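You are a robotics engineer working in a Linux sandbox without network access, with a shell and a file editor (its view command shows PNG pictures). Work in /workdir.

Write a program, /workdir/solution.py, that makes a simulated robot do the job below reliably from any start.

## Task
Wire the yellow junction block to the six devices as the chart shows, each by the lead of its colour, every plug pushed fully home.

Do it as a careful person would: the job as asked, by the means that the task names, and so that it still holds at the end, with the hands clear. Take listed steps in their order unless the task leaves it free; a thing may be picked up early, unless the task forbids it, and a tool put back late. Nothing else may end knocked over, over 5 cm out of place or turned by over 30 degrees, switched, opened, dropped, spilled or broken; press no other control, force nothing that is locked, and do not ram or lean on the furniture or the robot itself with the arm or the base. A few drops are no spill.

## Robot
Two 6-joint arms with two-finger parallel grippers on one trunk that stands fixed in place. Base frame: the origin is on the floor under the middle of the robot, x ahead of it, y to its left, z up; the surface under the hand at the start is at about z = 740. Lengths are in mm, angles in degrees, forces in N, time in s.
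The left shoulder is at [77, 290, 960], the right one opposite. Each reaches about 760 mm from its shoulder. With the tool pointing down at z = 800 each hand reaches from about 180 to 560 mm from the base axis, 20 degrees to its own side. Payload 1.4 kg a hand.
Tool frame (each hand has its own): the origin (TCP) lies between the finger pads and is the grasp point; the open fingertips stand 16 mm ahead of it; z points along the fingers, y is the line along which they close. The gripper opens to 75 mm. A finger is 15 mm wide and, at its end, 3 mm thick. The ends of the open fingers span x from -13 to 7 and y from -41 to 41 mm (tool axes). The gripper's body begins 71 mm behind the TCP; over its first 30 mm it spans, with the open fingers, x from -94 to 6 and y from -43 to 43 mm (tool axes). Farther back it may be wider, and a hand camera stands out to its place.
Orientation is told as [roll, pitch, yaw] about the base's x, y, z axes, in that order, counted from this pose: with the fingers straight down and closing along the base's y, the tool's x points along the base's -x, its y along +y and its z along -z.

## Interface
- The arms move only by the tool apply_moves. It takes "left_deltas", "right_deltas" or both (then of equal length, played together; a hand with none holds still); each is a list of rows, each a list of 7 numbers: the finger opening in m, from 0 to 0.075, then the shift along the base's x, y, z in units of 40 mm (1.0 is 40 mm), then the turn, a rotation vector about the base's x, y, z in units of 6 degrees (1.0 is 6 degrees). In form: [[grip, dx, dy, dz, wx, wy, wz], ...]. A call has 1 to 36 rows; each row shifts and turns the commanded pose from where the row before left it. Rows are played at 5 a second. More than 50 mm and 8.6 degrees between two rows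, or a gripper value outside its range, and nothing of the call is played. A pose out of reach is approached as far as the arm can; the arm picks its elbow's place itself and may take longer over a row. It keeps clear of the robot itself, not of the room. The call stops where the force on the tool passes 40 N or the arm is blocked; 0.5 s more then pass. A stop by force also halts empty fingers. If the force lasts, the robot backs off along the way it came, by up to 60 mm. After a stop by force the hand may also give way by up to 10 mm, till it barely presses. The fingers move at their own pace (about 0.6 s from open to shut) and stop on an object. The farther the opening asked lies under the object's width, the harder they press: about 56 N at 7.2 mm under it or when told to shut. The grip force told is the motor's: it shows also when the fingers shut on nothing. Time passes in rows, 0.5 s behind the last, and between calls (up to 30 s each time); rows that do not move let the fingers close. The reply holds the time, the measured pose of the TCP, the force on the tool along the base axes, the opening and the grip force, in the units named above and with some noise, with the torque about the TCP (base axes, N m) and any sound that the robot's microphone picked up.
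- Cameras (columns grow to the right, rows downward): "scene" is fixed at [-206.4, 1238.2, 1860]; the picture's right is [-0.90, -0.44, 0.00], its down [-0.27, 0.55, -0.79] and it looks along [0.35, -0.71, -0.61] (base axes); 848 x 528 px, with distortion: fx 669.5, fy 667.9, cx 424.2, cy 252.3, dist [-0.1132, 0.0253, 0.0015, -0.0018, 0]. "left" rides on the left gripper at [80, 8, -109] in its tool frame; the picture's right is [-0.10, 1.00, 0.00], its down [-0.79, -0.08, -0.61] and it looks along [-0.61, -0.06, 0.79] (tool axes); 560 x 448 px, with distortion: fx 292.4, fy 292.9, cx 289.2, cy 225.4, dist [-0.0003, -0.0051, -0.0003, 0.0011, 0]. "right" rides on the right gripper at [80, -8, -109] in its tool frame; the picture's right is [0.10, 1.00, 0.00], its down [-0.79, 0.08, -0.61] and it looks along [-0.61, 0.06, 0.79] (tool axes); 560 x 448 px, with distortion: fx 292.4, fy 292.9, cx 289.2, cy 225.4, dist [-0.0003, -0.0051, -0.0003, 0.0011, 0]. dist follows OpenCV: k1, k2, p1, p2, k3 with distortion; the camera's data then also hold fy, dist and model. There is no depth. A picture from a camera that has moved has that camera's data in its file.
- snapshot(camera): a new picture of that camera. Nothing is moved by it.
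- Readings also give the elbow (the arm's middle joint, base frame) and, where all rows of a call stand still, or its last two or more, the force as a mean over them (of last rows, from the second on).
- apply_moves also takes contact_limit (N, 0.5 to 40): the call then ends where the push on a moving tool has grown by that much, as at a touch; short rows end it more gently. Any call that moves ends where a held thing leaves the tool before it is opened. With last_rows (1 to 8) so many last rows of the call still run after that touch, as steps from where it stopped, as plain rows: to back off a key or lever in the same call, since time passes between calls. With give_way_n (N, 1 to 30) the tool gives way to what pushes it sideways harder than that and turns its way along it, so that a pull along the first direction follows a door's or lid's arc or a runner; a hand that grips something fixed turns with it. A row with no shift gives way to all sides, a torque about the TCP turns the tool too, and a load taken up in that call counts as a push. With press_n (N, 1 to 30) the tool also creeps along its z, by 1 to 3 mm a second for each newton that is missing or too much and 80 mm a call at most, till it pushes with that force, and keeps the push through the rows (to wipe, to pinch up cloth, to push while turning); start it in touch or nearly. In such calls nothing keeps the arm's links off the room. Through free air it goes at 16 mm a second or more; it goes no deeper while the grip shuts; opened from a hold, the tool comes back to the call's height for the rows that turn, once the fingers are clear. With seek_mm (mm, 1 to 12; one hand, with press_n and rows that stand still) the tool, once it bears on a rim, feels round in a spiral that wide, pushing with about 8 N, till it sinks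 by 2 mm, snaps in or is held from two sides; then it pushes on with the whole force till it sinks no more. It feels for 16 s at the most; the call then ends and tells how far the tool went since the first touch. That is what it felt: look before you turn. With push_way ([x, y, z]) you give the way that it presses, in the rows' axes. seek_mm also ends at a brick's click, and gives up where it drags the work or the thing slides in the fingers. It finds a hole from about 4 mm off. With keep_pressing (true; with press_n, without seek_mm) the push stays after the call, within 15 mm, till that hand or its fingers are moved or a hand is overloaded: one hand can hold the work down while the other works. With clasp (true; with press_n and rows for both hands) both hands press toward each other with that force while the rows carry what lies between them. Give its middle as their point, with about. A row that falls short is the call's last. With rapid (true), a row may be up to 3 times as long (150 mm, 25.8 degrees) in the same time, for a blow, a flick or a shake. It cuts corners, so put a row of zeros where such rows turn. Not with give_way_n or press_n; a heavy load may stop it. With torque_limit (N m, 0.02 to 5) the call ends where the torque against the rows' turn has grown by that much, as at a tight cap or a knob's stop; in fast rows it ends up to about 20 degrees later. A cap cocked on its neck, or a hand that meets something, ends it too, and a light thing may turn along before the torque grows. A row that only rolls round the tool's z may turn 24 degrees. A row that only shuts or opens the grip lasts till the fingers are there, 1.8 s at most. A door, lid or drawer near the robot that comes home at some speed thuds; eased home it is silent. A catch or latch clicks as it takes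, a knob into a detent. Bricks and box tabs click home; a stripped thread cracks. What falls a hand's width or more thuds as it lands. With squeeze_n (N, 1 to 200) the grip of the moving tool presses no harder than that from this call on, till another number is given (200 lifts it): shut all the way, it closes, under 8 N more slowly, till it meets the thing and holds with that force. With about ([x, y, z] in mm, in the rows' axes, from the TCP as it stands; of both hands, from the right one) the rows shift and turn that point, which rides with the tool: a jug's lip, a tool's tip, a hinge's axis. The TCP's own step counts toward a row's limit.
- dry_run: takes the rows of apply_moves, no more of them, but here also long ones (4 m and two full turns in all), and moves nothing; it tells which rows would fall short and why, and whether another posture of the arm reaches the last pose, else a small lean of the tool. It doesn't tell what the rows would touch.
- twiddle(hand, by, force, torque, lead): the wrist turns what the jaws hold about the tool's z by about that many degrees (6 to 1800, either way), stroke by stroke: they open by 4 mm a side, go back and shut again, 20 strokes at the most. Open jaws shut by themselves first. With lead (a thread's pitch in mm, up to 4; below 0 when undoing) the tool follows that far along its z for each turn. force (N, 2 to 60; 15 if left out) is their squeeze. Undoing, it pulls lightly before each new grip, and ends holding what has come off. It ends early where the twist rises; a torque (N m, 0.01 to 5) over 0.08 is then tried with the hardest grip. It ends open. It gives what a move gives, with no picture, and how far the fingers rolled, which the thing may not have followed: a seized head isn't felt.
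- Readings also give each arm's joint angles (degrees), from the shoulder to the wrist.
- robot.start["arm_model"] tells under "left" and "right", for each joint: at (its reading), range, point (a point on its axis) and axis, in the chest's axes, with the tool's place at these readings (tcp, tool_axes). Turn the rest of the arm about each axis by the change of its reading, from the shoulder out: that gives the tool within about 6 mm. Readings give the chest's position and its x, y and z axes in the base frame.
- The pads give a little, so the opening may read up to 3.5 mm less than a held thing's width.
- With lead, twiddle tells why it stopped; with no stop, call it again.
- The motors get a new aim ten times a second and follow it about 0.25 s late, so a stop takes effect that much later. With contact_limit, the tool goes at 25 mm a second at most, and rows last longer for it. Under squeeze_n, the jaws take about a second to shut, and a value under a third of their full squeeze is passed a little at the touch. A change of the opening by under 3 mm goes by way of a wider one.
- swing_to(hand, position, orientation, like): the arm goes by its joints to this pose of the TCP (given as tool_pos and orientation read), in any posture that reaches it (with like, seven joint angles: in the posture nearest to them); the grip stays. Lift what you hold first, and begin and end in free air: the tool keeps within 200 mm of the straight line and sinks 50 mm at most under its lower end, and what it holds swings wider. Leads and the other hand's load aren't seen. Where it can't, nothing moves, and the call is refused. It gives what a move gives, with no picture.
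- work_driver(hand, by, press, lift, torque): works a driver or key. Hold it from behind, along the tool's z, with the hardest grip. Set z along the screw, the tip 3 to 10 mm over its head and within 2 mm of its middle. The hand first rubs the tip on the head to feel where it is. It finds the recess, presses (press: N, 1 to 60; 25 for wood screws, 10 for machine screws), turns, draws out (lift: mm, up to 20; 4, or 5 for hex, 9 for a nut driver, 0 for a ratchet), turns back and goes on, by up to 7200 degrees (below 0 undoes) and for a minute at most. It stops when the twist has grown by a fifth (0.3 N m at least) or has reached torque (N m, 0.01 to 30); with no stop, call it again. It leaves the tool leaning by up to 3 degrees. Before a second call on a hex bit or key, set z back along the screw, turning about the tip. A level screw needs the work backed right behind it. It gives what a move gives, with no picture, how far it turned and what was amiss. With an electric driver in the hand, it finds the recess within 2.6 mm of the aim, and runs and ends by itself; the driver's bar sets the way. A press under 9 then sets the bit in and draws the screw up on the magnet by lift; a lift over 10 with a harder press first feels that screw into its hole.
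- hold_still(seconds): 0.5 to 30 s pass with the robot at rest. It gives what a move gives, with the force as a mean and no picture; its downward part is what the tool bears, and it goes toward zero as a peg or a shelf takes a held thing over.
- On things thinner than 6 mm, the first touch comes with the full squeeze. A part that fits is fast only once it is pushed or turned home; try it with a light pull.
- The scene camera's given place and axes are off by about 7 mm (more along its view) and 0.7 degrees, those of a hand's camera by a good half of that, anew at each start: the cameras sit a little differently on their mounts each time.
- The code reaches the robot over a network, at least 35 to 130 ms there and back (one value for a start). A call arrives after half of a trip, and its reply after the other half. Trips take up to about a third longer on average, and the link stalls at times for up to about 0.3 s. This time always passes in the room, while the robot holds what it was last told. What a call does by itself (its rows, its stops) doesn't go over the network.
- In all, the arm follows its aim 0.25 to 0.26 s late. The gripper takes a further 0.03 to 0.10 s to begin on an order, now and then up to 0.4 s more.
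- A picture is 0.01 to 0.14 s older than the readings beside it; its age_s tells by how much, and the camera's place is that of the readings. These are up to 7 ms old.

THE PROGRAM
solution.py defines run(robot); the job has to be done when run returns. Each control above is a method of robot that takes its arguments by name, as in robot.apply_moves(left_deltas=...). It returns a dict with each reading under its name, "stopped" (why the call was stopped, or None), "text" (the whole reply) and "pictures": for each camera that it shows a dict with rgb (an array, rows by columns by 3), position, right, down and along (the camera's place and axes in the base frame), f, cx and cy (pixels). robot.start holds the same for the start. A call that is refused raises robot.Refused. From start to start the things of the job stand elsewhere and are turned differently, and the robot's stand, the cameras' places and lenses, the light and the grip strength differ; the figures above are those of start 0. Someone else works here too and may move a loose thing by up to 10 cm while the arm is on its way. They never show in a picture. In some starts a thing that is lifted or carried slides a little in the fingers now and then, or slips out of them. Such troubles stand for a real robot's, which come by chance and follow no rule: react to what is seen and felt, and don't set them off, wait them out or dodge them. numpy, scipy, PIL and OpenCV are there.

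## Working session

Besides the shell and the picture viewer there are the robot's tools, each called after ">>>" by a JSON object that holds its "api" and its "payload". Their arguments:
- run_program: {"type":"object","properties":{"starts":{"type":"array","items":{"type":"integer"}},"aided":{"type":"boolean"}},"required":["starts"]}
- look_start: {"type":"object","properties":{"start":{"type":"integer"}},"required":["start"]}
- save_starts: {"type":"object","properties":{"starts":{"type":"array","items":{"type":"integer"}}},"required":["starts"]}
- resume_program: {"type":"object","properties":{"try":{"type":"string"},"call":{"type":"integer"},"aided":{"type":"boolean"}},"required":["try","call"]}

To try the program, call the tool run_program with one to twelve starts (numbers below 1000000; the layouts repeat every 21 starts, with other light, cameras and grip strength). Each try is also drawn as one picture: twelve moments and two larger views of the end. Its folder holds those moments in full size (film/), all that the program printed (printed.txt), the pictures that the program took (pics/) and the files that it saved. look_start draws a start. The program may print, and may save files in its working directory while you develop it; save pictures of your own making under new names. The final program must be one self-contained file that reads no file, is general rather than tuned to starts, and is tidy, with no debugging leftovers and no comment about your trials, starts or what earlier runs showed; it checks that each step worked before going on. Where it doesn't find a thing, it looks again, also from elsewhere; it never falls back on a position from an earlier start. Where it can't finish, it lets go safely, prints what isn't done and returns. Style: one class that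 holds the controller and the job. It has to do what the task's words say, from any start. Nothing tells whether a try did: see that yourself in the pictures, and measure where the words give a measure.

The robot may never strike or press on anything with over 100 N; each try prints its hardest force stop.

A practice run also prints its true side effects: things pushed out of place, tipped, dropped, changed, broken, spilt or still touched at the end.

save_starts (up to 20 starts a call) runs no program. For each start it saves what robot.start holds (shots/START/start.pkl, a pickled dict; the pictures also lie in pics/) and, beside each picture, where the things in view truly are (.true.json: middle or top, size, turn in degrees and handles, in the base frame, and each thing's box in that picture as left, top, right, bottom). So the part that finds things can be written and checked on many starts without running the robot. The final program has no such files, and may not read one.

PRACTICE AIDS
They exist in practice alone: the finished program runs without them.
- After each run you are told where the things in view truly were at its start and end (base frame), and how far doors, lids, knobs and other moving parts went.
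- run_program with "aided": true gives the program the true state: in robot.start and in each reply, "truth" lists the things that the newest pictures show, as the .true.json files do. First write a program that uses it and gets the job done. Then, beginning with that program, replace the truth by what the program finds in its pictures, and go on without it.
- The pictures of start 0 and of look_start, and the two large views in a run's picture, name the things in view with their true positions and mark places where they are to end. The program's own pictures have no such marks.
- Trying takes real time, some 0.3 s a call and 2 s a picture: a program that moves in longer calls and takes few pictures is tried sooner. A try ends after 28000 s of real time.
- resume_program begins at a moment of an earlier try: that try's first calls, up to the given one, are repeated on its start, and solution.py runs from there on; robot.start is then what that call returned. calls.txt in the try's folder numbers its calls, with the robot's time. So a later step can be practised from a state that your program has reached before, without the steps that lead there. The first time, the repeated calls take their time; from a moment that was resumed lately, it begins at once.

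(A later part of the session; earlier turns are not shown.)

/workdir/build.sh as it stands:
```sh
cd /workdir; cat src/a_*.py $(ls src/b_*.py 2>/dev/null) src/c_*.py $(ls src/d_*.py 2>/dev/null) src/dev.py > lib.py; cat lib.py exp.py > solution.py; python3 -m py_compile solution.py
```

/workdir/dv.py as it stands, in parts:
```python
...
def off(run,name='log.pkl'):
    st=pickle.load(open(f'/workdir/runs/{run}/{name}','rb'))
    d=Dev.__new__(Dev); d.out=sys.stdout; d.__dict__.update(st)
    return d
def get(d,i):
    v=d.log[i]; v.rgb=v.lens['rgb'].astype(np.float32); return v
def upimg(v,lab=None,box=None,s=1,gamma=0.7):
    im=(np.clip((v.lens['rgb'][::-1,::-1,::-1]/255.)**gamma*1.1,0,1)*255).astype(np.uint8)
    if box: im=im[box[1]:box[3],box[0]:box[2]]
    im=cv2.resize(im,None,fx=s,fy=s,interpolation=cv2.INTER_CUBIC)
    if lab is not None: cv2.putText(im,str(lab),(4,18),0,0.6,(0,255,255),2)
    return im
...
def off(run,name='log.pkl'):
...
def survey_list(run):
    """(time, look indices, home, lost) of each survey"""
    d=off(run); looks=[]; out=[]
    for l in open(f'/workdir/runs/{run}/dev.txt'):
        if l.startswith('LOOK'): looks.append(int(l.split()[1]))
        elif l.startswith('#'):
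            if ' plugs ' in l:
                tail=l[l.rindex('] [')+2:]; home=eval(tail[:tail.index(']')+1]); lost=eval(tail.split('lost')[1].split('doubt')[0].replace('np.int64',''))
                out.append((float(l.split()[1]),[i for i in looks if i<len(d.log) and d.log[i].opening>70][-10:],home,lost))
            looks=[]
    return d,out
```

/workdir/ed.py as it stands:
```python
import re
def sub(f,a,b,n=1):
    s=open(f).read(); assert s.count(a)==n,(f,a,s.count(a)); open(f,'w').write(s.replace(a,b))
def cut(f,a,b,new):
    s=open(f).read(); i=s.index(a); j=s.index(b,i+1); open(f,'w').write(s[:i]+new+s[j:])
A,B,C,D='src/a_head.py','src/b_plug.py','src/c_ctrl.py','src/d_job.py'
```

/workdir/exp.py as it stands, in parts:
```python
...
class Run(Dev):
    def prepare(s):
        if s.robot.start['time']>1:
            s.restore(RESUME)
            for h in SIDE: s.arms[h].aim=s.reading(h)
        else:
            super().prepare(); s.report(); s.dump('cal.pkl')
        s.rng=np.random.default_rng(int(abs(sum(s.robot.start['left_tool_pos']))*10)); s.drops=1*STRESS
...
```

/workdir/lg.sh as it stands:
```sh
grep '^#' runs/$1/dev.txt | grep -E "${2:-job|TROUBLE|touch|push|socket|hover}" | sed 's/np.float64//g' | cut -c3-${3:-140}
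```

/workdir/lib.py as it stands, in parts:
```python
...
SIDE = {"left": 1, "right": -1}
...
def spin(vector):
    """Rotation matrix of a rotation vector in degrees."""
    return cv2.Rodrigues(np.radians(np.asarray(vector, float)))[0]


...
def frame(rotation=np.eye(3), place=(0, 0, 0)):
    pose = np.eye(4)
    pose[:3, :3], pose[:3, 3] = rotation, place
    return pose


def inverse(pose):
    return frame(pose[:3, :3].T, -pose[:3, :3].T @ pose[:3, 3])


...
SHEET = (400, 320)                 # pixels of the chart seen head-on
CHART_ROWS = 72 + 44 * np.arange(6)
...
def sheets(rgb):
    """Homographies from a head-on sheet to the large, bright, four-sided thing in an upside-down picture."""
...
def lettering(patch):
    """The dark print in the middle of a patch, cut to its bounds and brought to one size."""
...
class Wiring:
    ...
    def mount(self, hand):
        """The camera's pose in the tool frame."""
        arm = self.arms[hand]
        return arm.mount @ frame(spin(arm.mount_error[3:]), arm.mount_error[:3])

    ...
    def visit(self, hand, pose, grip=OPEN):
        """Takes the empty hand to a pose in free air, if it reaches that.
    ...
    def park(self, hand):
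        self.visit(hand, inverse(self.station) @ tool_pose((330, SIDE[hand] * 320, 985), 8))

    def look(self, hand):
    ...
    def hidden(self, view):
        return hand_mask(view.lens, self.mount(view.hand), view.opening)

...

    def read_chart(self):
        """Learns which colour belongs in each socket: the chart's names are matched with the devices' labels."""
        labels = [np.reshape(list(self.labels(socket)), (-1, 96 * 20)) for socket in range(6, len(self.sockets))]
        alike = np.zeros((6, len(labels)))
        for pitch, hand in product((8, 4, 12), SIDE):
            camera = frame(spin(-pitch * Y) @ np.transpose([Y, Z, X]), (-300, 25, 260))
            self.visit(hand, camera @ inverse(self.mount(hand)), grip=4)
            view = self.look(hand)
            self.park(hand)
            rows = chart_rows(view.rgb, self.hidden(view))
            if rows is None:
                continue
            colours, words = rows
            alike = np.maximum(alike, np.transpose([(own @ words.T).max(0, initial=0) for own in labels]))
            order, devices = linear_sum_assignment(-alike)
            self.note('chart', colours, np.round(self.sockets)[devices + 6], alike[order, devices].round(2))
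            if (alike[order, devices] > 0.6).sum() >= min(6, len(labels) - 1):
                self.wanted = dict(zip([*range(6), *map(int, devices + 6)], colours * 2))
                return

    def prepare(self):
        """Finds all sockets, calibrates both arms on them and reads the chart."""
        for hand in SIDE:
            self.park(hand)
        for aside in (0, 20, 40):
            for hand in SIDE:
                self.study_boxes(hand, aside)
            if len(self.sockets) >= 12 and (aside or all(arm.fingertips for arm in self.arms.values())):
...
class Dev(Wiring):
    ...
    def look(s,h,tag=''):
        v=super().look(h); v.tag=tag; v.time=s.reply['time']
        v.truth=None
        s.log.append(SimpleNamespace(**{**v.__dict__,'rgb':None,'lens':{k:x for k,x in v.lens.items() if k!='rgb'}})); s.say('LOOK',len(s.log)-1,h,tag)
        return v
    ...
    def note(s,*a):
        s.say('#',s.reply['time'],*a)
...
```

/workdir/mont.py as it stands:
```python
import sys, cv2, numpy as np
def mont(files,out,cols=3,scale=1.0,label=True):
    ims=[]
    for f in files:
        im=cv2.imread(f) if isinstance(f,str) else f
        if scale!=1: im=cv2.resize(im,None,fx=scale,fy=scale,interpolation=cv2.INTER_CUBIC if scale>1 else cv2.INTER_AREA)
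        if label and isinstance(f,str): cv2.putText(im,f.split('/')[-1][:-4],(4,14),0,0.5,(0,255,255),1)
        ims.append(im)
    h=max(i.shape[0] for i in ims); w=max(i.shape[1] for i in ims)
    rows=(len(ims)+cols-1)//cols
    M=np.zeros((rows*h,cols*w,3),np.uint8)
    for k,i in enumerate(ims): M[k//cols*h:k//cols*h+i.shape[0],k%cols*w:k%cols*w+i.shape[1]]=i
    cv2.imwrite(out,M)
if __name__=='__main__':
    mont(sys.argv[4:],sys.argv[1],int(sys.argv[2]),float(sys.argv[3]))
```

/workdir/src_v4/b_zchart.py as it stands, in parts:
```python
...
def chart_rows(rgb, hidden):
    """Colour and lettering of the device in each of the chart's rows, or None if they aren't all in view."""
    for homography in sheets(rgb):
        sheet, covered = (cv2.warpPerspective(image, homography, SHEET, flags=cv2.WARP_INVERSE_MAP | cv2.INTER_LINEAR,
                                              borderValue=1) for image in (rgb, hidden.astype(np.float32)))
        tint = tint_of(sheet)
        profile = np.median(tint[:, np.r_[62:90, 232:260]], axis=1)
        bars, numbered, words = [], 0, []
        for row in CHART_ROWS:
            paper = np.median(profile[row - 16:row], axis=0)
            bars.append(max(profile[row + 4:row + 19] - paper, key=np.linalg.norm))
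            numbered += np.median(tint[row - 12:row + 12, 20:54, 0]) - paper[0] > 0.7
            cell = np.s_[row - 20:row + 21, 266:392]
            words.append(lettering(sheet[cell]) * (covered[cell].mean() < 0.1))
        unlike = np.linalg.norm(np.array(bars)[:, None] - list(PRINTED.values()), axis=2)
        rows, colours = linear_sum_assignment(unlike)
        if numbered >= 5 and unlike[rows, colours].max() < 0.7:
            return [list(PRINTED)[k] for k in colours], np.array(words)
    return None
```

>>> {"api": "run_program", "payload": {"starts": [194,203,190,193,197,207]}}

```text
start 194: the program ran to its end; ended at 1221 s after 557 calls; force stops 0; side effects: none; picture: runs/021_start194/film.png
truly, at the start (base frame, mm): grey lead middle [335.0, -91.0, 743.0]; grey plug middle [445.0, -6.0, 747.0], turned -70.0 degrees; grey plug middle [474.0, -85.0, 747.0], turned -70.0 degrees; orange lead middle [285.0, 168.0, 743.0]; orange plug middle [423.0, 184.0, 747.0], turned -101.0 degrees; orange plug middle [407.0, 101.0, 747.0], turned -101.0 degrees; green lead middle [283.0, -275.0, 743.0]; green plug middle [419.0, -287.0, 747.0], turned -113.0 degrees; green plug middle [391.0, -363.0, 747.0], turned -110.0 degrees; purple lead middle [270.0, 335.0, 743.0]; purple plug middle [385.0, 413.0, 747.0], turned -73.0 degrees; purple plug middle [409.0, 332.0, 747.0], turned -73.0 degrees; black lead middle [276.0, 103.0, 744.0]; black plug middle [410.0, 137.0, 747.0], turned -93.0 degrees; black plug middle [406.0, 53.0, 747.0], turned -93.0 degrees; yellow lead middle [286.0, -193.0, 745.0]
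truly, at the end (base frame, mm): grey lead middle [403.0, -24.0, 763.0]; grey plug middle [514.0, 120.0, 780.0], turned -89.0 degrees; grey plug middle [514.0, -166.0, 780.0], turned -90.0 degrees; orange lead middle [403.0, 225.0, 759.0]; orange plug middle [514.0, 369.0, 780.0], turned -89.0 degrees; orange plug middle [513.0, 82.0, 779.0], turned -90.0 degrees; green lead middle [396.0, 166.0, 760.0]; green plug middle [514.0, 293.0, 780.0], turned -89.0 degrees; green plug middle [514.0, 44.0, 780.0], turned -90.0 degrees; purple lead middle [401.0, 123.0, 768.0]; purple plug middle [514.0, 6.0, 780.0], turned -90.0 degrees; purple plug middle [514.0, 216.0, 780.0], turned 90.0 degrees; black lead middle [409.0, -169.0, 763.0]; black plug middle [514.0, -320.0, 780.0], turned -90.0 degrees; black plug middle [514.0, -32.0, 779.0], turned 88.0 degrees; yellow lead middle [387.0, -159.0, 759.0]
Trying again: the lead has slipped out of the right hand.
Trying again: something is in the way of the left fingers.
All six leads are plugged in.

start 203: the program ran to its end; ended at 1176 s after 520 calls; force stops 0; side effects: none; picture: runs/021_start203/film.png
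truly, at the start (base frame, mm): grey lead middle [327.0, -66.0, 743.0]; grey plug middle [456.0, -15.0, 747.0], turned -86.0 degrees; grey plug middle [462.0, -99.0, 747.0], turned -86.0 degrees; orange lead middle [251.0, 286.0, 743.0]; orange plug middle [384.0, 246.0, 747.0], turned -124.0 degrees; orange plug middle [336.0, 176.0, 747.0], turned -124.0 degrees; green lead middle [284.0, -331.0, 743.0]; green plug middle [411.0, -276.0, 747.0], turned -84.0 degrees; green plug middle [420.0, -360.0, 747.0], turned -84.0 degrees; purple lead middle [288.0, 403.0, 743.0]; purple plug middle [425.0, 425.0, 747.0], turned -98.0 degrees; purple plug middle [412.0, 342.0, 747.0], turned -98.0 degrees; black lead middle [340.0, 54.0, 743.0]; black plug middle [470.0, 102.0, 747.0], turned -87.0 degrees; black plug middle [474.0, 18.0, 747.0], turned -87.0 degrees; yellow lead middle [299.0, -216.0, 743.0]
truly, at the end (base frame, mm): grey lead middle [403.0, -22.0, 760.0]; grey plug middle [514.0, 120.0, 780.0], turned -90.0 degrees; grey plug middle [514.0, -166.0, 780.0], turned -91.0 degrees; orange lead middle [407.0, 230.0, 760.0]; orange plug middle [514.0, 82.0, 780.0], turned -90.0 degrees; orange plug middle [514.0, 370.0, 780.0], turned 89.0 degrees; green lead middle [395.0, 168.0, 765.0]; green plug middle [514.0, 293.0, 780.0], turned -90.0 degrees; green plug middle [514.0, 44.0, 780.0], turned -90.0 degrees; purple lead middle [391.0, 111.0, 760.0]; purple plug middle [514.0, 216.0, 780.0], turned -90.0 degrees; purple plug middle [514.0, 6.0, 780.0], turned -91.0 degrees; black lead middle [404.0, -174.0, 761.0]; black plug middle [514.0, -32.0, 780.0], turned -91.0 degrees; black plug middle [514.0, -320.0, 780.0], turned -90.0 degrees; yellow lead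 middle [405.0, -164.0, 768.0]
Trying again: the lead has slipped out of the left hand.
Trying again: the right hand cannot reach [-37.  19.  58.].
All six leads are plugged in.

start 190: the program ran to its end; ended at 1037 s after 493 calls; force stops 0; side effects: none; picture: runs/021_start190/film.png
truly, at the start (base frame, mm): grey lead middle [335.0, -50.0, 743.0]; grey plug middle [471.0, -21.0, 747.0], turned -96.0 degrees; grey plug middle [462.0, -105.0, 747.0], turned -96.0 degrees; orange lead middle [266.0, 198.0, 743.0]; orange plug middle [394.0, 251.0, 747.0], turned -85.0 degrees; orange plug middle [402.0, 168.0, 747.0], turned -85.0 degrees; green lead middle [255.0, -250.0, 743.0]; green plug middle [371.0, -174.0, 747.0], turned -74.0 degrees; green plug middle [394.0, -255.0, 747.0], turned -74.0 degrees; purple lead middle [339.0, 370.0, 743.0]; purple plug middle [475.0, 395.0, 747.0], turned -97.0 degrees; purple plug middle [465.0, 312.0, 747.0], turned -97.0 degrees; black lead middle [344.0, 90.0, 743.0]; black plug middle [477.0, 127.0, 747.0], turned -92.0 degrees; black plug middle [475.0, 43.0, 747.0], turned -92.0 degrees; yellow lead middle [340.0, -219.0, 745.0]
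truly, at the end (base frame, mm): grey lead middle [405.0, -28.0, 772.0]; grey plug middle [514.0, -166.0, 780.0], turned 90.0 degrees; grey plug middle [514.0, 120.0, 780.0], turned -90.0 degrees; orange lead middle [407.0, 230.0, 761.0]; orange plug middle [514.0, 82.0, 780.0], turned -90.0 degrees; orange plug middle [514.0, 370.0, 779.0], turned 87.0 degrees; green lead middle [420.0, 165.0, 766.0]; green plug middle [514.0, 44.0, 780.0], turned -90.0 degrees; green plug middle [514.0, 293.0, 780.0], turned -90.0 degrees; purple lead middle [391.0, 112.0, 759.0]; purple plug middle [514.0, 216.0, 780.0], turned -90.0 degrees; purple plug middle [514.0, 6.0, 780.0], turned -90.0 degrees; black lead middle [404.0, -176.0, 761.0]; black plug middle [514.0, -32.0, 780.0], turned -90.0 degrees; black plug middle [514.0, -320.0, 780.0], turned -90.0 degrees; yellow lead middle [390.0, -152.0, 756.0]
Trying again: something is in the way of the left fingers.
All six leads are plugged in.

start 193: the program ran to its end; ended at 1200 s after 542 calls; force stops 0; side effects: none; picture: runs/021_start193/film.png
truly, at the start (base frame, mm): grey lead middle [318.0, -137.0, 744.0]; grey plug middle [401.0, -27.0, 747.0], turned -56.0 degrees; grey plug middle [452.0, -95.0, 747.0], turned -57.0 degrees; orange lead middle [321.0, 270.0, 745.0]; orange plug middle [449.0, 299.0, 748.0], turned 112.0 degrees; orange plug middle [438.0, 233.0, 747.0], turned 63.0 degrees; green lead middle [319.0, -345.0, 743.0]; green plug middle [444.0, -286.0, 747.0], turned -82.0 degrees; green plug middle [455.0, -370.0, 747.0], turned -82.0 degrees; purple lead middle [306.0, 389.0, 743.0]; purple plug middle [444.0, 407.0, 747.0], turned -100.0 degrees; purple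 plug middle [429.0, 325.0, 747.0], turned -100.0 degrees; black lead middle [341.0, 133.0, 743.0]; black plug middle [476.0, 137.0, 747.0], turned -105.0 degrees; black plug middle [462.0, 61.0, 747.0], turned -104.0 degrees; yellow lead middle [287.0, -191.0, 743.0]
truly, at the end (base frame, mm): grey lead middle [402.0, -25.0, 767.0]; grey plug middle [514.0, 120.0, 780.0], turned -90.0 degrees; grey plug middle [514.0, -166.0, 780.0], turned -90.0 degrees; orange lead middle [404.0, 223.0, 760.0]; orange plug middle [514.0, 82.0, 780.0], turned 90.0 degrees; orange plug middle [514.0, 370.0, 779.0], turned 91.0 degrees; green lead middle [396.0, 168.0, 759.0]; green plug middle [514.0, 293.0, 779.0], turned -89.0 degrees; green plug middle [514.0, 44.0, 780.0], turned -90.0 degrees; purple lead middle [395.0, 121.0, 769.0]; purple plug middle [513.0, 215.0, 779.0], turned -92.0 degrees; purple plug middle [514.0, 6.0, 780.0], turned 90.0 degrees; black lead middle [403.0, -176.0, 762.0]; black plug middle [514.0, -32.0, 780.0], turned -90.0 degrees; black plug middle [514.0, -320.0, 780.0], turned -90.0 degrees; yellow lead middle [408.0, -155.0, 760.0]
Trying again: the lead has slipped out of the left hand.
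All six leads are plugged in.

start 197: the program ran to its end; ended at 1350 s after 607 calls; force stops 0; side effects: none; picture: runs/021_start197/film.png
truly, at the start (base frame, mm): grey lead middle [294.0, -34.0, 744.0]; grey plug middle [444.0, -16.0, 747.0], turned -96.0 degrees; grey plug middle [403.0, -98.0, 747.0], turned -95.0 degrees; orange lead middle [277.0, 158.0, 744.0]; orange plug middle [414.0, 176.0, 747.0], turned -102.0 degrees; orange plug middle [396.0, 72.0, 747.0], turned -110.0 degrees; green lead middle [255.0, -189.0, 743.0]; green plug middle [393.0, -198.0, 747.0], turned -111.0 degrees; green plug middle [362.0, -276.0, 747.0], turned -111.0 degrees; purple lead middle [325.0, 356.0, 743.0]; purple plug middle [460.0, 389.0, 747.0], turned -94.0 degrees; purple plug middle [454.0, 305.0, 747.0], turned -94.0 degrees; black lead middle [332.0, 70.0, 743.0]; black plug middle [457.0, 122.0, 747.0], turned -90.0 degrees; black plug middle [470.0, 35.0, 747.0], turned -90.0 degrees; yellow lead middle [323.0, -93.0, 743.0]
truly, at the end (base frame, mm): grey lead middle [403.0, -22.0, 761.0]; grey plug middle [514.0, 120.0, 779.0], turned -89.0 degrees; grey plug middle [514.0, -166.0, 780.0], turned -90.0 degrees; orange lead middle [434.0, 223.0, 759.0]; orange plug middle [514.0, 82.0, 779.0], turned -90.0 degrees; orange plug middle [513.0, 370.0, 779.0], turned -89.0 degrees; green lead middle [398.0, 174.0, 762.0]; green plug middle [514.0, 293.0, 780.0], turned -90.0 degrees; green plug middle [514.0, 44.0, 780.0], turned -90.0 degrees; purple lead middle [391.0, 109.0, 757.0]; purple plug middle [514.0, 216.0, 780.0], turned -89.0 degrees; purple plug middle [513.0, 6.0, 779.0], turned -90.0 degrees; black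 lead middle [406.0, -181.0, 768.0]; black plug middle [514.0, -320.0, 779.0], turned 90.0 degrees; black plug middle [514.0, -32.0, 780.0], turned -90.0 degrees; yellow lead middle [392.0, -168.0, 766.0]
Trying again: the lead has slipped out of the right hand.
Trying again: the green plug did not go in.
All six leads are plugged in.

start 207: the program ran to its end; ended at 1096 s after 503 calls; force stops 0; side effects: none; picture: runs/021_start207/film.png
truly, at the start (base frame, mm): grey lead middle [335.0, -115.0, 744.0]; grey plug middle [444.0, -25.0, 747.0], turned -62.0 degrees; grey plug middle [467.0, -98.0, 747.0], turned -65.0 degrees; orange lead middle [267.0, 180.0, 744.0]; orange plug middle [403.0, 202.0, 747.0], turned -99.0 degrees; orange plug middle [391.0, 118.0, 747.0], turned -99.0 degrees; green lead middle [262.0, -352.0, 743.0]; green plug middle [372.0, -268.0, 747.0], turned -70.0 degrees; green plug middle [400.0, -347.0, 747.0], turned -70.0 degrees; purple lead middle [275.0, 380.0, 743.0]; purple plug middle [405.0, 428.0, 747.0], turned -87.0 degrees; purple plug middle [409.0, 344.0, 747.0], turned -87.0 degrees; black lead middle [345.0, 125.0, 743.0]; black plug middle [477.0, 166.0, 747.0], turned -90.0 degrees; black plug middle [477.0, 82.0, 747.0], turned -91.0 degrees; yellow lead middle [336.0, -203.0, 744.0]
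truly, at the end (base frame, mm): grey lead middle [398.0, 249.0, 763.0]; grey plug middle [514.0, 120.0, 780.0], turned -90.0 degrees; grey plug middle [514.0, 370.0, 779.0], turned 88.0 degrees; orange lead middle [396.0, -41.0, 761.0]; orange plug middle [514.0, 82.0, 780.0], turned -89.0 degrees; orange plug middle [514.0, -166.0, 780.0], turned -90.0 degrees; green lead middle [394.0, 168.0, 770.0]; green plug middle [514.0, 293.0, 780.0], turned -90.0 degrees; green plug middle [513.0, 44.0, 779.0], turned -90.0 degrees; purple lead middle [391.0, 113.0, 758.0]; purple plug middle [514.0, 216.0, 780.0], turned -90.0 degrees; purple plug middle [514.0, 6.0, 780.0], turned -90.0 degrees; black lead middle [402.0, -176.0, 781.0]; black plug middle [514.0, -32.0, 780.0], turned -90.0 degrees; black plug middle [513.0, -320.0, 781.0], turned -90.0 degrees; yellow lead middle [396.0, -174.0, 767.0]
Trying again: the lead has slipped out of the left hand.
All six leads are plugged in.
```

```bash
cd /workdir; sh lg.sh 021_start207 'chart' 260; for r in runs/02[01]*; do sh lg.sh ${r#runs/} 'chart' 260; done; grep -n "^station" runs/021_start207/dev.txt | cut -c1-300
```

```text
64.5 chart ['grey', 'orange', 'green', 'purple', 'black', 'yellow'] [ 346. -191.  268.  191. -346. -268.] [0.96 0.24 0.99 0.97 0.93 0.9 ]
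65.2 chart ['grey', 'orange', 'green', 'purple', 'black', 'yellow'] [-191.  345.  268.  191. -344. -267.] [0.95 0.99 0.98 0.96 0.96 0.92]
67.6 chart ['grey', 'orange', 'green', 'purple', 'black', 'yellow'] [-191.  346.  269.  191. -346. -269.] [0.97 0.98 0.99 0.98 0.94 0.97]
67.8 chart ['grey', 'orange', 'green', 'purple', 'black', 'yellow'] [-191.  345.  268.  191. -345. -268.] [0.97 0.98 0.98 0.92 0.98 0.96]
66.5 chart ['grey', 'orange', 'green', 'purple', 'black', 'yellow'] [-191.  346.  268.  191. -344. -267.] [0.98 0.97 0.97 0.96 0.97 0.97]
68.6 chart ['grey', 'orange', 'green', 'purple', 'black', 'yellow'] [-191.  347.  269.  192. -343. -267.] [0.97 0.98 0.98 0.96 0.98 0.97]
65.8 chart ['grey', 'orange', 'green', 'purple', 'black', 'yellow'] [-191.  344.  267.  191. -346. -268.] [0.94 0.98 0.98 0.97 0.95 0.94]
64.0 chart ['grey', 'orange', 'green', 'purple', 'black', 'yellow'] [-191.  343.  266.  190. -346. -269.] [0.98 0.95 0.98 0.95 0.99 0.98]
65.7 chart ['grey', 'orange', 'green', 'purple', 'black', 'yellow'] [-191.  345.  268.  191. -344. -268.] [0.98 0.97 0.98 0.96 0.98 0.98]
64.3 chart ['grey', 'orange', 'green', 'purple', 'black', 'yellow'] [-191.  345.  268.  191. -346. -268.] [0.95 0.97 0.97 0.87 0.97 0.97]
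66.9 chart ['grey', 'orange', 'green', 'purple', 'black', 'yellow'] [-191.  345.  268.  191. -345. -268.] [0.98 0.98 0.95 0.91 0.95 0.96]
67.5 chart ['grey', 'orange', 'green', 'purple', 'black', 'yellow'] [-191.  347.  269.  192. -344. -267.] [0.98 0.99 0.97 0.95 0.96 0.97]
64.5 chart ['grey', 'orange', 'green', 'purple', 'black', 'yellow'] [ 346. -191.  268.  191. -346. -268.] [0.96 0.24 0.99 0.97 0.93 0.9 ]
41:station [542.4  30.5 739.3] 0.65 sag [ 0.    0.27 -0.07  0.01  0.45  0.  ] sockets [  95.    57.    19.   -19.   -57.   -95.   267.8 -268.3  191.1 -191.3 -345.6  345.6]
```

View /workdir/runs/021_start207/film.png

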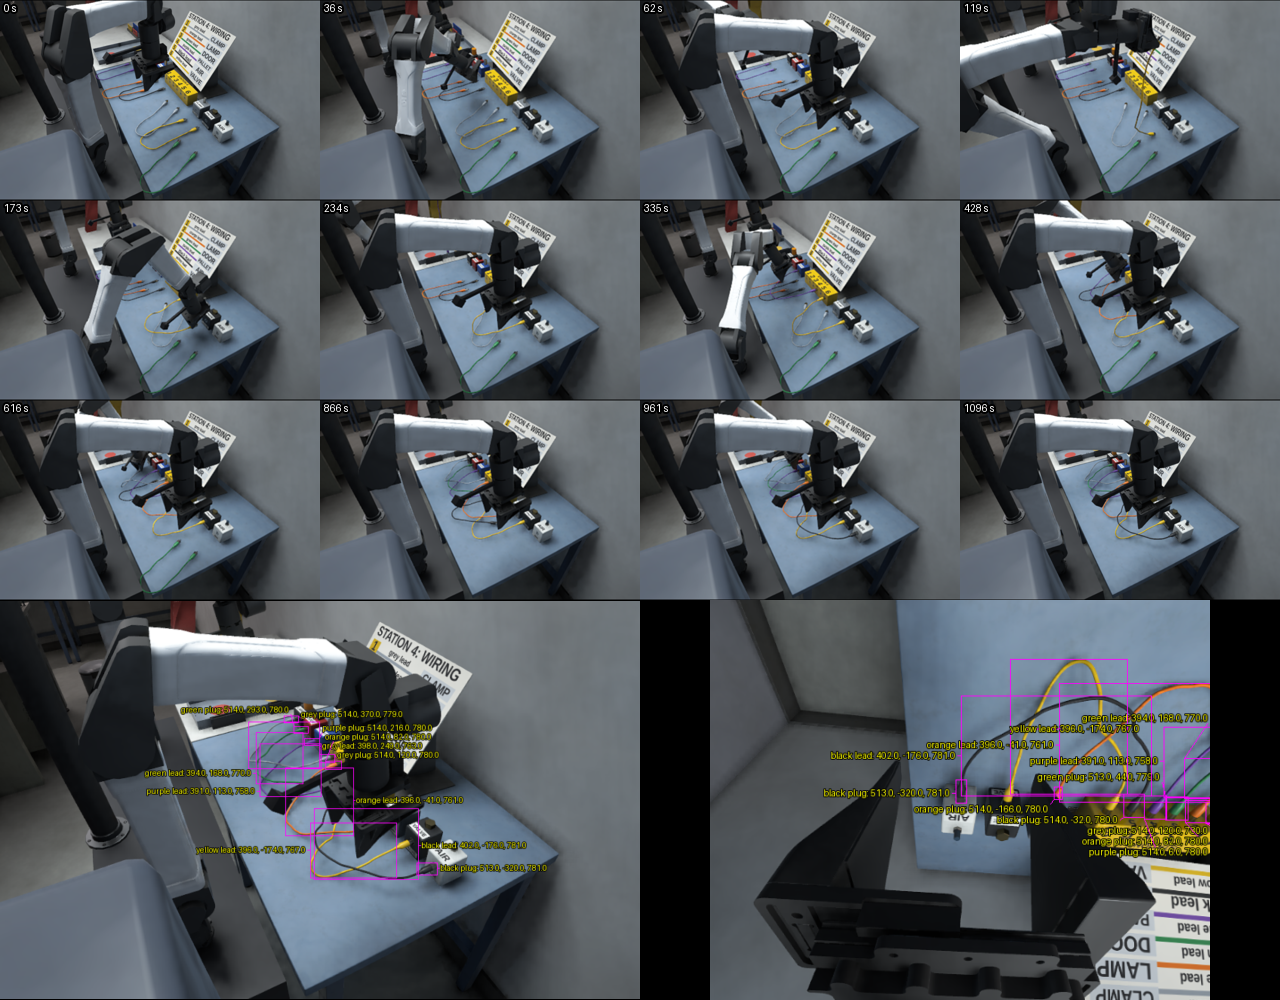

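```bash
cd /workdir && cat > t25.py <<'EOF'
from dv import *
def chart_view(run):
    d=off(run); looks=[]
    for l in open(f'/workdir/runs/{run}/dev.txt'):
        if l.startswith('LOOK'): looks.append(int(l.split()[1]))
        if l.startswith('#') and ' chart ' in l: return d,get(d,looks[-1])
if __name__=='__main__':
  ims=[]
  for run in ('021_start207','021_start203'):
    d,v=chart_view(run); ims.append(upimg(v)[:448,:560])
    hid=d.hidden(v)
    for n,H in enumerate(sheets(v.rgb)):
        if n>2: break
        sheet=cv2.warpPerspective(v.rgb,H,SHEET,flags=cv2.WARP_INVERSE_MAP|cv2.INTER_LINEAR)
        im=np.zeros((448,560,3),np.uint8); im[:320,:400]=sheet[...,::-1].clip(0,255)
        for r in CHART_ROWS:
            cv2.rectangle(im,(266,int(r)-20),(392,int(r)+20),(0,0,255),1)
            w=lettering(sheet[r-20:r+21,266:392]).reshape(20,96); im[r-10:r+10,420:516]=(128-w*2500).clip(0,255)[...,None]
        ims.append(im)
        if n==1: break
  mont(ims,'tmp/a.png',3)
EOF
python3 t25.py
```

```text
(no output)
```

View /workdir/tmp/a.png

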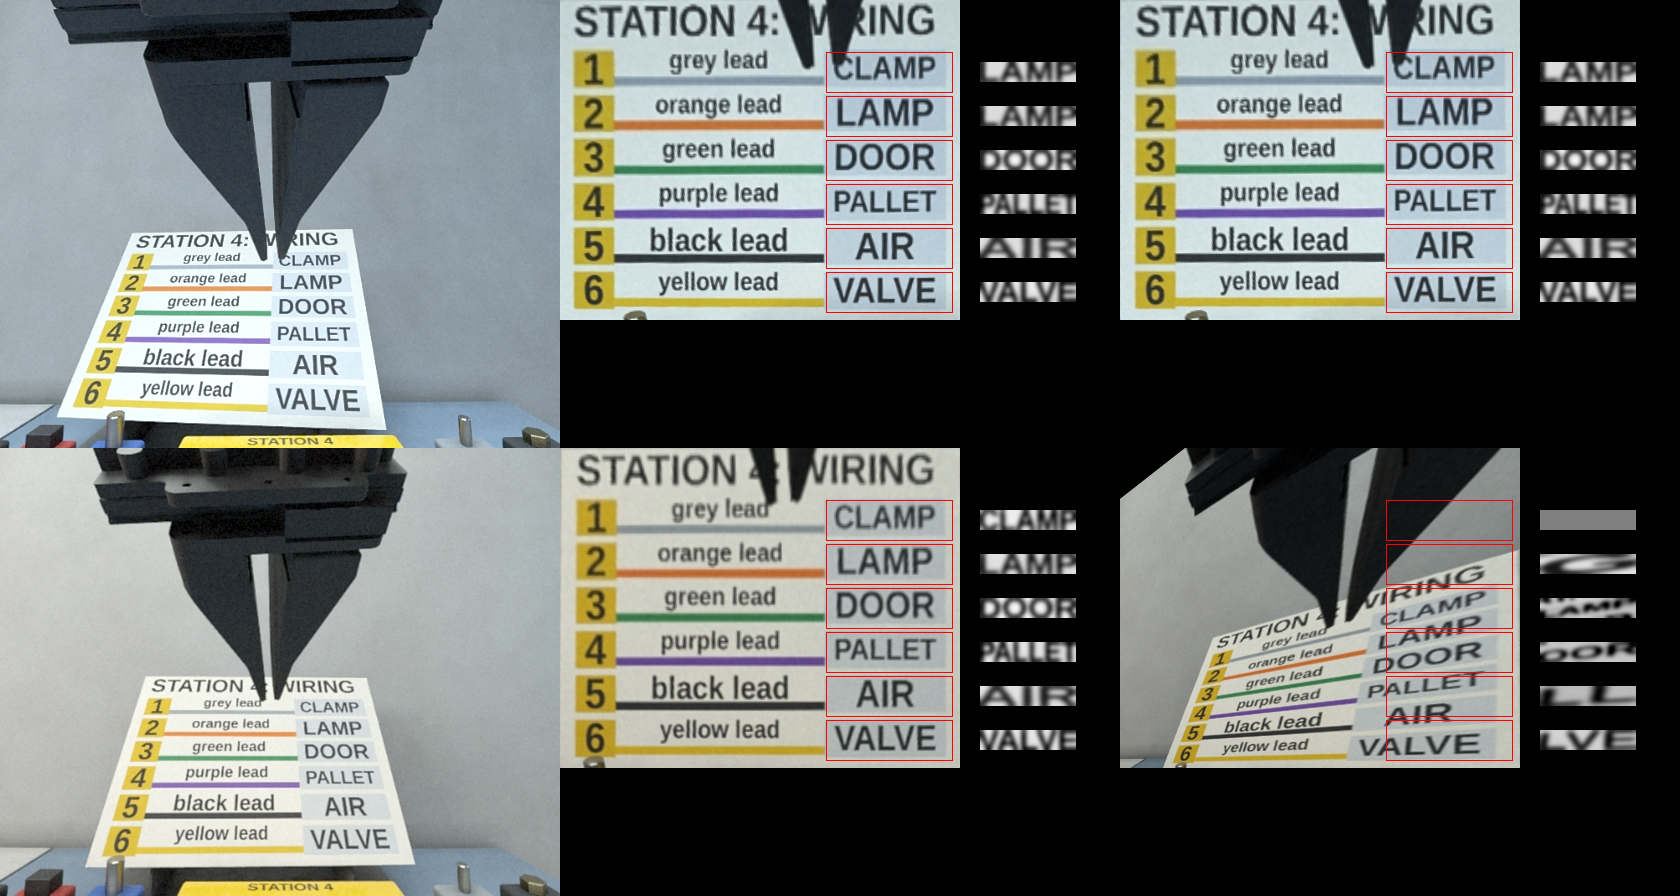

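```bash
cd /workdir && cat > t23.py <<'EOF'
from ed import *
sub('src/b_zchart.py','(covered[cell].mean() < 0.1)','(not covered[cell].any())')
cut(C,'    def read_chart','    def prepare','''    def read_chart(self):
        """Learns which colour belongs in each socket: the chart's names are matched with the devices' labels.

        One name may stay unread, if neither it nor the device that is left over is like any other.
        """
        labels = [np.reshape(list(self.labels(socket)), (-1, 96 * 20)) for socket in range(6, len(self.sockets))]
        alike = np.zeros((6, len(labels)))
        for (pitch, y), hand in product(((8, 70), (4, 110), (12, 25)), SIDE):
            camera = frame(spin(-pitch * Y) @ np.transpose([Y, Z, X]), (-300, y, 260))
            self.visit(hand, camera @ inverse(self.mount(hand)), grip=4)
            view = self.look(hand)
            self.park(hand)
            rows = chart_rows(view.rgb, self.hidden(view))
            if rows is None:
                self.note('chart none')
                continue
            colours, words = rows
            alike = np.maximum(alike, np.transpose([(own @ words.T).max(0, initial=0) for own in labels]))
            order, devices = linear_sum_assignment(-alike)
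            self.note('chart', colours, np.round(self.sockets)[devices + 6], alike[order, devices].round(2), np.sort(alike.ravel())[-7].round(2))
            unread = alike[order, devices] < 0.7
            disputed = (alike[unread] > 0.6).any() or (alike[:, devices[unread]] > 0.6).any()
            if unread.sum() <= (len(labels) == 6) and not disputed:
                self.wanted = dict(zip([*range(6), *map(int, devices + 6)], colours * 2))
                return

''')
EOF
python3 t23.py && sh build.sh && cat > t26.py <<'EOF'
from t25 import *
import glob,os
ims=[]
for r in sorted(glob.glob('runs/01[69]*')+glob.glob('runs/02*')):
    run=r[5:]
    if not os.path.exists(r+'/log.pkl'): continue
    d,v=chart_view(run); hid=d.hidden(v)
    n=0
    # views for labels: the logged looks that match the calibration views
    vs=[]
    for w in d.views:
        for l in d.log[:40]:
            if l.hand==w.hand and np.allclose(l.angles,w.angles): w.lens=l.lens; w.rgb=l.lens['rgb'].astype(np.float32); vs.append(w); break
    d.views=vs
    labels=[np.reshape(list(d.labels(k)),(-1,1920)) for k in range(6,len(d.sockets))]
    col,words=chart_rows(v.rgb,hid)
    alike=np.transpose([(own@words.T).max(0,initial=0) for own in labels]); o,dv_=linear_sum_assignment(-alike)
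    off_=alike.copy(); off_[o,dv_]=0
    H=next(sheets(v.rgb)); cov=cv2.warpPerspective(hid.astype(np.float32),H,SHEET,flags=cv2.WARP_INVERSE_MAP|cv2.INTER_LINEAR)
    yy,xx=np.nonzero(cov>.5)
    print(run,[len(l) for l in labels],alike[o,dv_].round(2),'off',off_.max().round(2),'tips',(yy.max(),xx[yy>yy.max()-8].min(),xx[yy>yy.max()-8].max()) if len(yy) else None)
    del d
EOF
python3 t26.py | sed 's/np.int64//g'
```

```text
016_start106 [4, 3, 4, 3, 3, 2] [0.97 0.95 0.97 0.93 0.97 0.96] off 0.29 tips ((59), (124), (167))
016_start108 [4, 3, 4, 3, 3, 1] [0.98 0.97 0.98 0.97 0.98 0.98] off 0.27 tips ((61), (155), (192))
016_start110 [4, 3, 4, 3, 3, 1] [0.96 0.98 0.96 0.96 0.95 0.96] off 0.26 tips ((79), (148), (185))
016_start111 [4, 3, 4, 3, 2, 1] [0.98 0.98 0.97 0.92 0.96 0.98] off 0.26 tips ((72), (91), (128))
016_start113 [3, 3, 4, 3, 4, 2] [0.97 0.98 0.98 0.96 0.96 0.95] off 0.25 tips ((64), (157), (196))
016_start115 [4, 3, 4, 3, 2, 2] [0.95 0.97 0.97 0.83 0.94 0.97] off 0.34 tips ((87), (147), (189))
016_start118 [4, 3, 4, 3, 3, 1] [0.98 0.98 0.96 0.87 0.96 0.98] off 0.41 tips ((51), (109), (146))
016_start119 [4, 3, 4, 3, 1, 1] [0.98 0.98 0.97 0.97 0.98 0.97] off 0.26 tips ((87), (200), (241))
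019_start147 [3, 4, 4, 3, 3, 1] [0.   0.97 0.99 0.94 0.98 0.98] off 0.27 tips ((66), (221), (260))
019_start158 [4, 3, 4, 3, 3, 2] [0.94 0.96 0.98 0.96 0.92 0.87] off 0.28 tips ((72), (181), (221))
019_start162 [3, 4, 4, 3, 4, 1] [0.95 0.97 0.99 0.94 0.96 0.94] off 0.31 tips ((66), (133), (170))
019_start165 [4, 3, 4, 3, 3, 2] [0.   0.98 0.97 0.95 0.95 0.94] off 0.24 tips ((77), (226), (261))
019_start166 [4, 4, 3, 3, 3, 1] [0.96 0.98 0.98 0.96 0.95 0.95] off 0.26 tips ((73), (165), (204))
019_start167 [4, 3, 4, 3, 3, 2] [0.96 0.98 0.98 0.95 0.94 0.93] off 0.29 tips ((92), (181), (219))
020_start170 [3, 3, 4, 3, 2, 2] [0.95 0.99 0.98 0.96 0.96 0.92] off 0.28 tips ((81), (155), (196))
020_start173 [4, 4, 3, 3, 4, 2] [0.97 0.98 0.99 0.98 0.94 0.97] off 0.24 tips ((64), (135), (175))
020_start176 [3, 4, 4, 3, 2, 1] [0.97 0.98 0.98 0.92 0.98 0.96] off 0.26 tips ((64), (157), (196))
020_start179 [4, 3, 4, 3, 3, 2] [0.98 0.97 0.97 0.96 0.97 0.97] off 0.26 tips ((89), (169), (208))
020_start182 [3, 3, 4, 3, 3, 1] [0.97 0.98 0.98 0.96 0.98 0.97] off 0.26 tips ((60), (212), (251))
020_start187 [3, 4, 4, 3, 2, 3] [0.94 0.98 0.98 0.97 0.95 0.94] off 0.26 tips ((88), (167), (209))
021_start190 [4, 4, 3, 3, 3, 1] [0.98 0.95 0.98 0.95 0.99 0.98] off 0.32 tips ((82), (122), (160))
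021_start193 [3, 3, 4, 3, 3, 2] [0.98 0.97 0.98 0.96 0.98 0.98] off 0.26 tips ((77), (173), (215))
021_start194 [4, 4, 3, 3, 4, 2] [0.95 0.97 0.97 0.87 0.97 0.97] off 0.28 tips ((72), (122), (161))
021_start197 [3, 4, 4, 3, 3, 1] [0.98 0.98 0.95 0.91 0.95 0.96] off 0.32 tips ((63), (163), (204))
021_start203 [4, 3, 4, 3, 2, 2] [0.98 0.99 0.97 0.95 0.96 0.97] off 0.32 tips ((60), (203), (243))
021_start207 [3, 4, 3, 3, 3, 3] [0.   0.99 0.99 0.97 0.93 0.9 ] off 0.26 tips ((72), (238), (285))
```

```bash
cd /workdir && for r in 194 203 190 193 197 207; do echo "== $r"; sh lg.sh 021_start$r 'TROUBLE|rocked|home .*True|caught|from_socket|job cable|push \[.*False' 90; done; sh lg.sh 021_start190 'push home|width' 60 | tail -26 | paste - - 
```

```text
== 194
258.0 TROUBLE tilt error -6.7
282.2 TROUBLE drawn back 6.1 -1.3 False
294.5 == job from_socket black [-20. -57.] r 10 -2.8 [-110.  -86.]
369.8 TROUBLE drawn back 8.3 -5.9 False
398.3 TROUBLE tilt error -9.3
411.8 push [-59.2  39.6] False
417.6 push rocked [0. 5. 0.]
426.0 TROUBLE drawn back 7.2 -3.5 False
487.2 TROUBLE tilt error 8.4
502.0 push [58.  39.6] False
506.6 push rocked [0. 0. 0.]
514.7 TROUBLE drawn back 6.5 -1.8 False
539.5 TROUBLE tilt error -7.7
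552.5 push [345.1  39.6] False
558.4 push rocked [0. 5. 0.]
613.9 TROUBLE drop 48
616.5 TROUBLE the lead has slipped out of the right hand
772.8 TROUBLE something is in the way of the left fingers
837.8 TROUBLE tilt error -8.3
852.6 push [-97.2  39.6] False
858.4 push rocked [0. 5. 0.]
908.9 TROUBLE drawn back 6.3 -2.9 False
969.3 TROUBLE tilt error -8.1
984.0 push [95.8 39.3] False
990.1 push rocked [0. 5. 0.]
== 203
243.3 TROUBLE drop 48
246.0 TROUBLE the lead has slipped out of the left hand
384.3 TROUBLE drawn back 6.2 -3.5 False
628.7 TROUBLE tilt error -6.1
642.4 push [-58.2  39.3] False
648.3 push rocked [0. 5. 0.]
840.4 TROUBLE tilt error -11.2
859.6 TROUBLE the right hand cannot reach [-37.  19.  58.]
== 190
122.0 TROUBLE tilt error -9.1
136.5 push [-18.2  37.6] False
142.1 push rocked [0. 5. 0.]
250.9 TROUBLE tilt error 11.0
264.4 push [57.8 39.3] False
273.8 push rocked [ 0. -6.  0.]
304.5 TROUBLE tilt error 6.8
531.9 TROUBLE drawn back 6.4 -1.5 False
581.6 TROUBLE drawn back 8.1 -3.6 False
733.9 TROUBLE something is in the way of the left fingers
== 193
249.2 TROUBLE drop 20
251.7 TROUBLE the lead has slipped out of the left hand
314.4 TROUBLE tilt error -9.8
327.9 push [58.2 35.8] False
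333.9 push rocked [0. 5. 0.]
366.2 TROUBLE tilt error 8.9
382.0 push [345.5  38.3] False
390.6 push rocked [ 0. -3.  0.]
398.9 TROUBLE drawn back 7.9 -3.8 False
511.8 TROUBLE tilt error 8.1
529.1 push [270.1  38.3] False
537.5 push rocked [ 0. -3.  0.]
628.7 TROUBLE drawn back 8.3 -6.3 False
651.9 TROUBLE tilt error 8.8
665.7 push [192.4  38.6] False
671.5 push rocked [0. 5. 0.]
770.8 == job from_socket black [-20. -57.] r 4 -2.9 [ -90. -347.]
824.0 TROUBLE tilt error -8.0
838.8 push [-58.2  40. ] False
844.7 push rocked [0. 5. 0.]
== 197
126.0 TROUBLE tilt error -6.8
139.3 push [-96.5  38.3] False
149.8 push [-96.5  40.8] False
155.9 push rocked [0. 5. 0.]
268.8 TROUBLE tilt error 9.6
282.5 push [57.8 39. ] False
291.1 push rocked [ 0. -3.  0.]
299.4 TROUBLE drawn back 6.9 -2.6 False
415.3 TROUBLE tilt error 8.6
430.4 push [95.8 38.6] False
436.3 push rocked [0. 5. 0.]
595.1 TROUBLE tilt error -6.6
609.1 push [-345.2   38.6] False
614.0 push rocked [0. 0. 0.]
705.5 TROUBLE drawn back 7.9 -5.8 False
730.2 TROUBLE tilt error 6.9
751.4 TROUBLE drawn back 8.3 -2.3 False
797.4 TROUBLE drop 48
800.1 TROUBLE the lead has slipped out of the right hand
875.9 push [16.5 39.3] False
886.0 push [16.5 41.8] False
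897.6 push [16.5 36.8] False
908.4 push rocked False
917.8 push [19.  39.3] False
929.1 push [14.  39.3] False
945.5 TROUBLE the green plug did not go in
1006.0 TROUBLE tilt error -8.9
1019.8 push [19.8 39.3] False
1025.9 push rocked [0. 5. 0.]
1044.7 == job from_socket green [-20.  19.] l 7 -2.7 [-130.   78.]
== 207
500.0 TROUBLE drop 12
502.8 TROUBLE the lead has slipped out of the left hand
580.0 push [96.8 39. ] False
588.6 push rocked [ 0. -3.  0.]
640.3 TROUBLE drawn back 7.0 -3.7 False
700.3 TROUBLE tilt error 9.7
714.7 push [17.  40.3] False
723.1 push rocked [ 0. -3.  0.]
858.0 TROUBLE drawn back 8.2 -5.2 False
879.9 TROUBLE tilt error -9.8
906.0 TROUBLE drawn back 6.0 -3.5 False
756.9 width 12.6	834.2 width 13.3
872.8 width 12.6	876.6 push home 2 -2.9 False
885.4 width 12.6	889.1 push home 1 -2.8 False
897.8 width 12.6	901.6 push home 0 -3.1 False
910.7 width 12.6	914.5 push home 8 -3.3 False
923.5 width 12.6	927.3 push home 6 -0.5 False
937.4 width 12.2	941.1 push home 11 -2.5 False
951.8 width 12.6	955.6 push home 10 -3.6 False
963.4 width 12.6	967.1 push home 7 -3.5 False
976.0 width 13.3	979.8 push home 9 -3.7 False
990.0 width 12.6	993.8 push home 5 -3.9 False
1002.9 width 12.6	1006.7 push home 4 -2.7 False
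1016.9 width 12.6	1020.7 push home 3 -2.4 False
```

```bash
cd /workdir && sh lg.sh 021_start194 'job|touch|tilt |width|TROUBLE' 100 | awk '$1>755 && $1<800'; sh lg.sh 021_start190 'job|touch|tilt |width|TROUBLE' 100 | awk '$1>715 && $1<760'; sh lg.sh 021_start197 'job|touch|tilt |width|TROUBLE|socket|push|pull' 100 | awk '$1>805 && $1<980'; cat t19.py
```

```text
760.8 == job plug grey [ -60. -109.] l 0 1.1 [ -90. -115.]
767.2 tilt 0.0
771.3 touch height 18.8
772.8 touch height 9.9
772.8 TROUBLE something is in the way of the left fingers
785.6 == job plug yellow [-128. -184.] r 5 1.2 [-110. -355.]
791.6 tilt 4.2
798.2 touch height 2.4
799.2 width 12.7
723.2 == job plug grey [ -72. -127.] l 0 1.1 [ -90. -195.]
728.4 tilt 1.9
732.2 touch height 18.9
733.9 touch height 9.1
733.9 TROUBLE something is in the way of the left fingers
746.6 == job plug grey [ -72. -128.] l 0 1.3 [ -90. -195.]
751.8 tilt 1.5
756.0 touch height -0.2
756.9 width 12.6
813.9 == job plug green [-152. -291.] r 2 1.9 [-130.  109.]
818.3 tilt 0.0
822.6 touch height 0.8
823.6 width 13.0
870.2 socket 2 [[-2.5, 0.5]]
875.9 push [16.5 39.3] False
878.1 pulled -24.4
879.4 pull 6 -36.1 False
886.0 push [16.5 41.8] False
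888.3 pulled -23.5
889.6 pull 6 -36.2 False
897.6 push [16.5 36.8] False
899.8 pulled -6.0
908.4 push rocked False
910.0 pull 6 -33.3 False
917.8 push [19.  39.3] False
920.1 pulled -23.1
921.3 pull 6 -35.9 False
929.1 push [14.  39.3] False
931.3 pulled -24.6
932.6 pull 6 -35.5 False
945.5 TROUBLE the green plug did not go in
956.9 == job plug green [-119.  -20.] l 2 2.2 [-130.  309.]
962.2 tilt 7.3
966.5 touch height 1.7
967.5 width 12.5
from dv import *
ims=[]
for run,ts in [('019_start158',(188.0,)),('019_start167',(559.0,)),('019_start147',(856.4,)),('019_start158',(770.5,))]:
    d=off(run); cur=None; row=[]
    for l in open(f'runs/{run}/dev.txt'):
        if '== job' in l:
            cur=float(l.split()[1]) in ts; n=0
            if cur: col=l.split()[5]; xy=np.array(l[l.index('[')+1:l.index(']')].split(),float)
        if cur and l.startswith('LOOK') and n<2:
            v=get(d,int(l.split()[1])); n+=1
            if n==1:
                S=sight(d,v); P=find_plugs(S,xy,40,[col],True); c=np.array([560,448])-project(S.lens,S.camera,np.r_[xy,7])
                row.append(draw(S,P[:1],2.5,(int(c[0])-70,int(c[1])-70,int(c[0])+70,int(c[1])+70),run[9:]))
            else: row.append(upimg(v,None,(205,180,345,320),2.5,.55))
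    ims.append(np.vstack(row))
mont(ims,'tmp/a.png',4)
```

```bash
cd /workdir && sed -n '/^# 723.2 == job/,/^# 734/p' runs/021_start190/dev.txt | head -12 | cut -c1-170;  sed -n '/^# 746.6 == job/,/^# 757/p' runs/021_start190/dev.txt | head -9 | cut -c1-170; sed -n '/^# 760.8 == job/,/^# 774/p' runs/021_start194/dev.txt | head -10 | cut -c1-170; sed -i "s/for run,ts in .*/for run,ts in [('021_start197',(813.9,)),('020_start182',(1572.6,)),('020_start176',(468.0,)),('021_start207',(eval(sys.argv[1]),))]:/" t19.py; T=$(sh lg.sh 021_start207 'job' | awk '$1<580{t=$1} END{print t}'); python3 t19.py $T
```

```text
# 723.2 == job plug grey [ -72. -127.] l 0 1.1 [ -90. -195.]
  t 728.4 l n 20 {} tcp [ -78.6 -126.7   94.8] lag [ 0.6 -0.1  0. ] F [1.4, -1.0, 1.8] w 26.2 0.0 
LOOK 81 left 
# 728.4 tilt 1.9
  t 730.0 l n 4 {} tcp [ -80.8 -126.3   36.9] lag [-0.5 -1.   0.9] F [1.4, -1.4, -0.3] w 26.2 0.1 
  t 731.2 l n 3 {} tcp [ -81.1 -126.9   37.4] lag [-0.4 -1.1  0.9] F [0.5, -1.7, -0.5] w 26.2 0.0 
  t 732.2 l n 10 {'contact_limit': 7} tcp [ -80.3 -127.    36.1] lag [0. 0. 0.] F [0.1, -0.1, 0.0] w 26.2 0.1 stopped in row 2 (left hand): the force on the tool changed 
# 732.2 touch height 18.9
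  t 733.9 l n 10 {'contact_limit': 7} tcp [ -81.2 -127.2   26.3] lag [0. 0. 0.] F [-0.4, 1.4, -1.4] w 26.2 0.1 stopped in row 5 (left hand): the force on the tool changed
# 733.9 touch height 9.1
# 733.9 TROUBLE something is in the way of the left fingers
  t 734.6 l n 1 {} tcp [ -81.2 -127.2   26.4] lag [ 0.   0.  -0.1] F [-1.0, 1.1, -1.1] w 26.2 0.0 
# 746.6 == job plug grey [ -72. -128.] l 0 1.3 [ -90. -195.]
  t 751.8 l n 20 {} tcp [ -79.1 -127.    94.7] lag [1.3 0.  0.1] F [-1.3, 0.8, 0.4] w 26.5 0.0 
LOOK 86 left 
# 751.8 tilt 1.5
  t 753.4 l n 4 {} tcp [ -81.1 -127.3   38.3] lag [ 0.8  0.5 -0.6] F [-2.0, 2.4, 0.6] w 26.5 0.1 
  t 756.0 l n 11 {'contact_limit': 7} tcp [ -80.9 -126.1   17.1] lag [0. 0. 0.] F [0.6, -0.6, 1.1] w 26.5 0.0 stopped in row 10 (left hand): the force on the tool changed
# 756.0 touch height -0.2
  t 756.9 l n 1 {} tcp [ -80.9 -125.8   17. ] lag [ 0.  -0.3  0.1] F [0.2, -0.9, 0.5] w 12.6 50.4 
# 756.9 width 12.6
# 760.8 == job plug grey [ -60. -109.] l 0 1.1 [ -90. -115.]
  t 767.2 l n 19 {} tcp [ -65.4 -107.5   92.7] lag [-0.6 -1.1  2. ] F [1.4, 0.3, -1.1] w 25.8 0.0 
LOOK 79 left 
# 767.2 tilt 0.0
  t 769.0 l n 4 {} tcp [ -64.6 -107.6   36.8] lag [-0.8 -1.8  1. ] F [-4.4, 6.5, 0.6] w 25.8 0.0 
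  t 770.1 l n 3 {} tcp [ -63.6 -109.5   38.5] lag [-2.1 -1.1 -0.1] F [2.1, -1.1, 0.4] w 25.8 0.0 
  t 771.3 l n 11 {'contact_limit': 7} tcp [ -63.9 -110.2   36.1] lag [0. 0. 0.] F [-1.3, 1.4, -0.3] w 25.8 0.0 stopped in row 3 (left hand): the force on the tool changed
# 771.3 touch height 18.8
  t 772.8 l n 10 {'contact_limit': 7} tcp [ -64.5 -109.9   27.2] lag [0. 0. 0.] F [0.8, -0.5, -0.5] w 25.8 0.1 stopped in row 5 (left hand): the force on the tool changed
# 772.8 touch height 9.9
```

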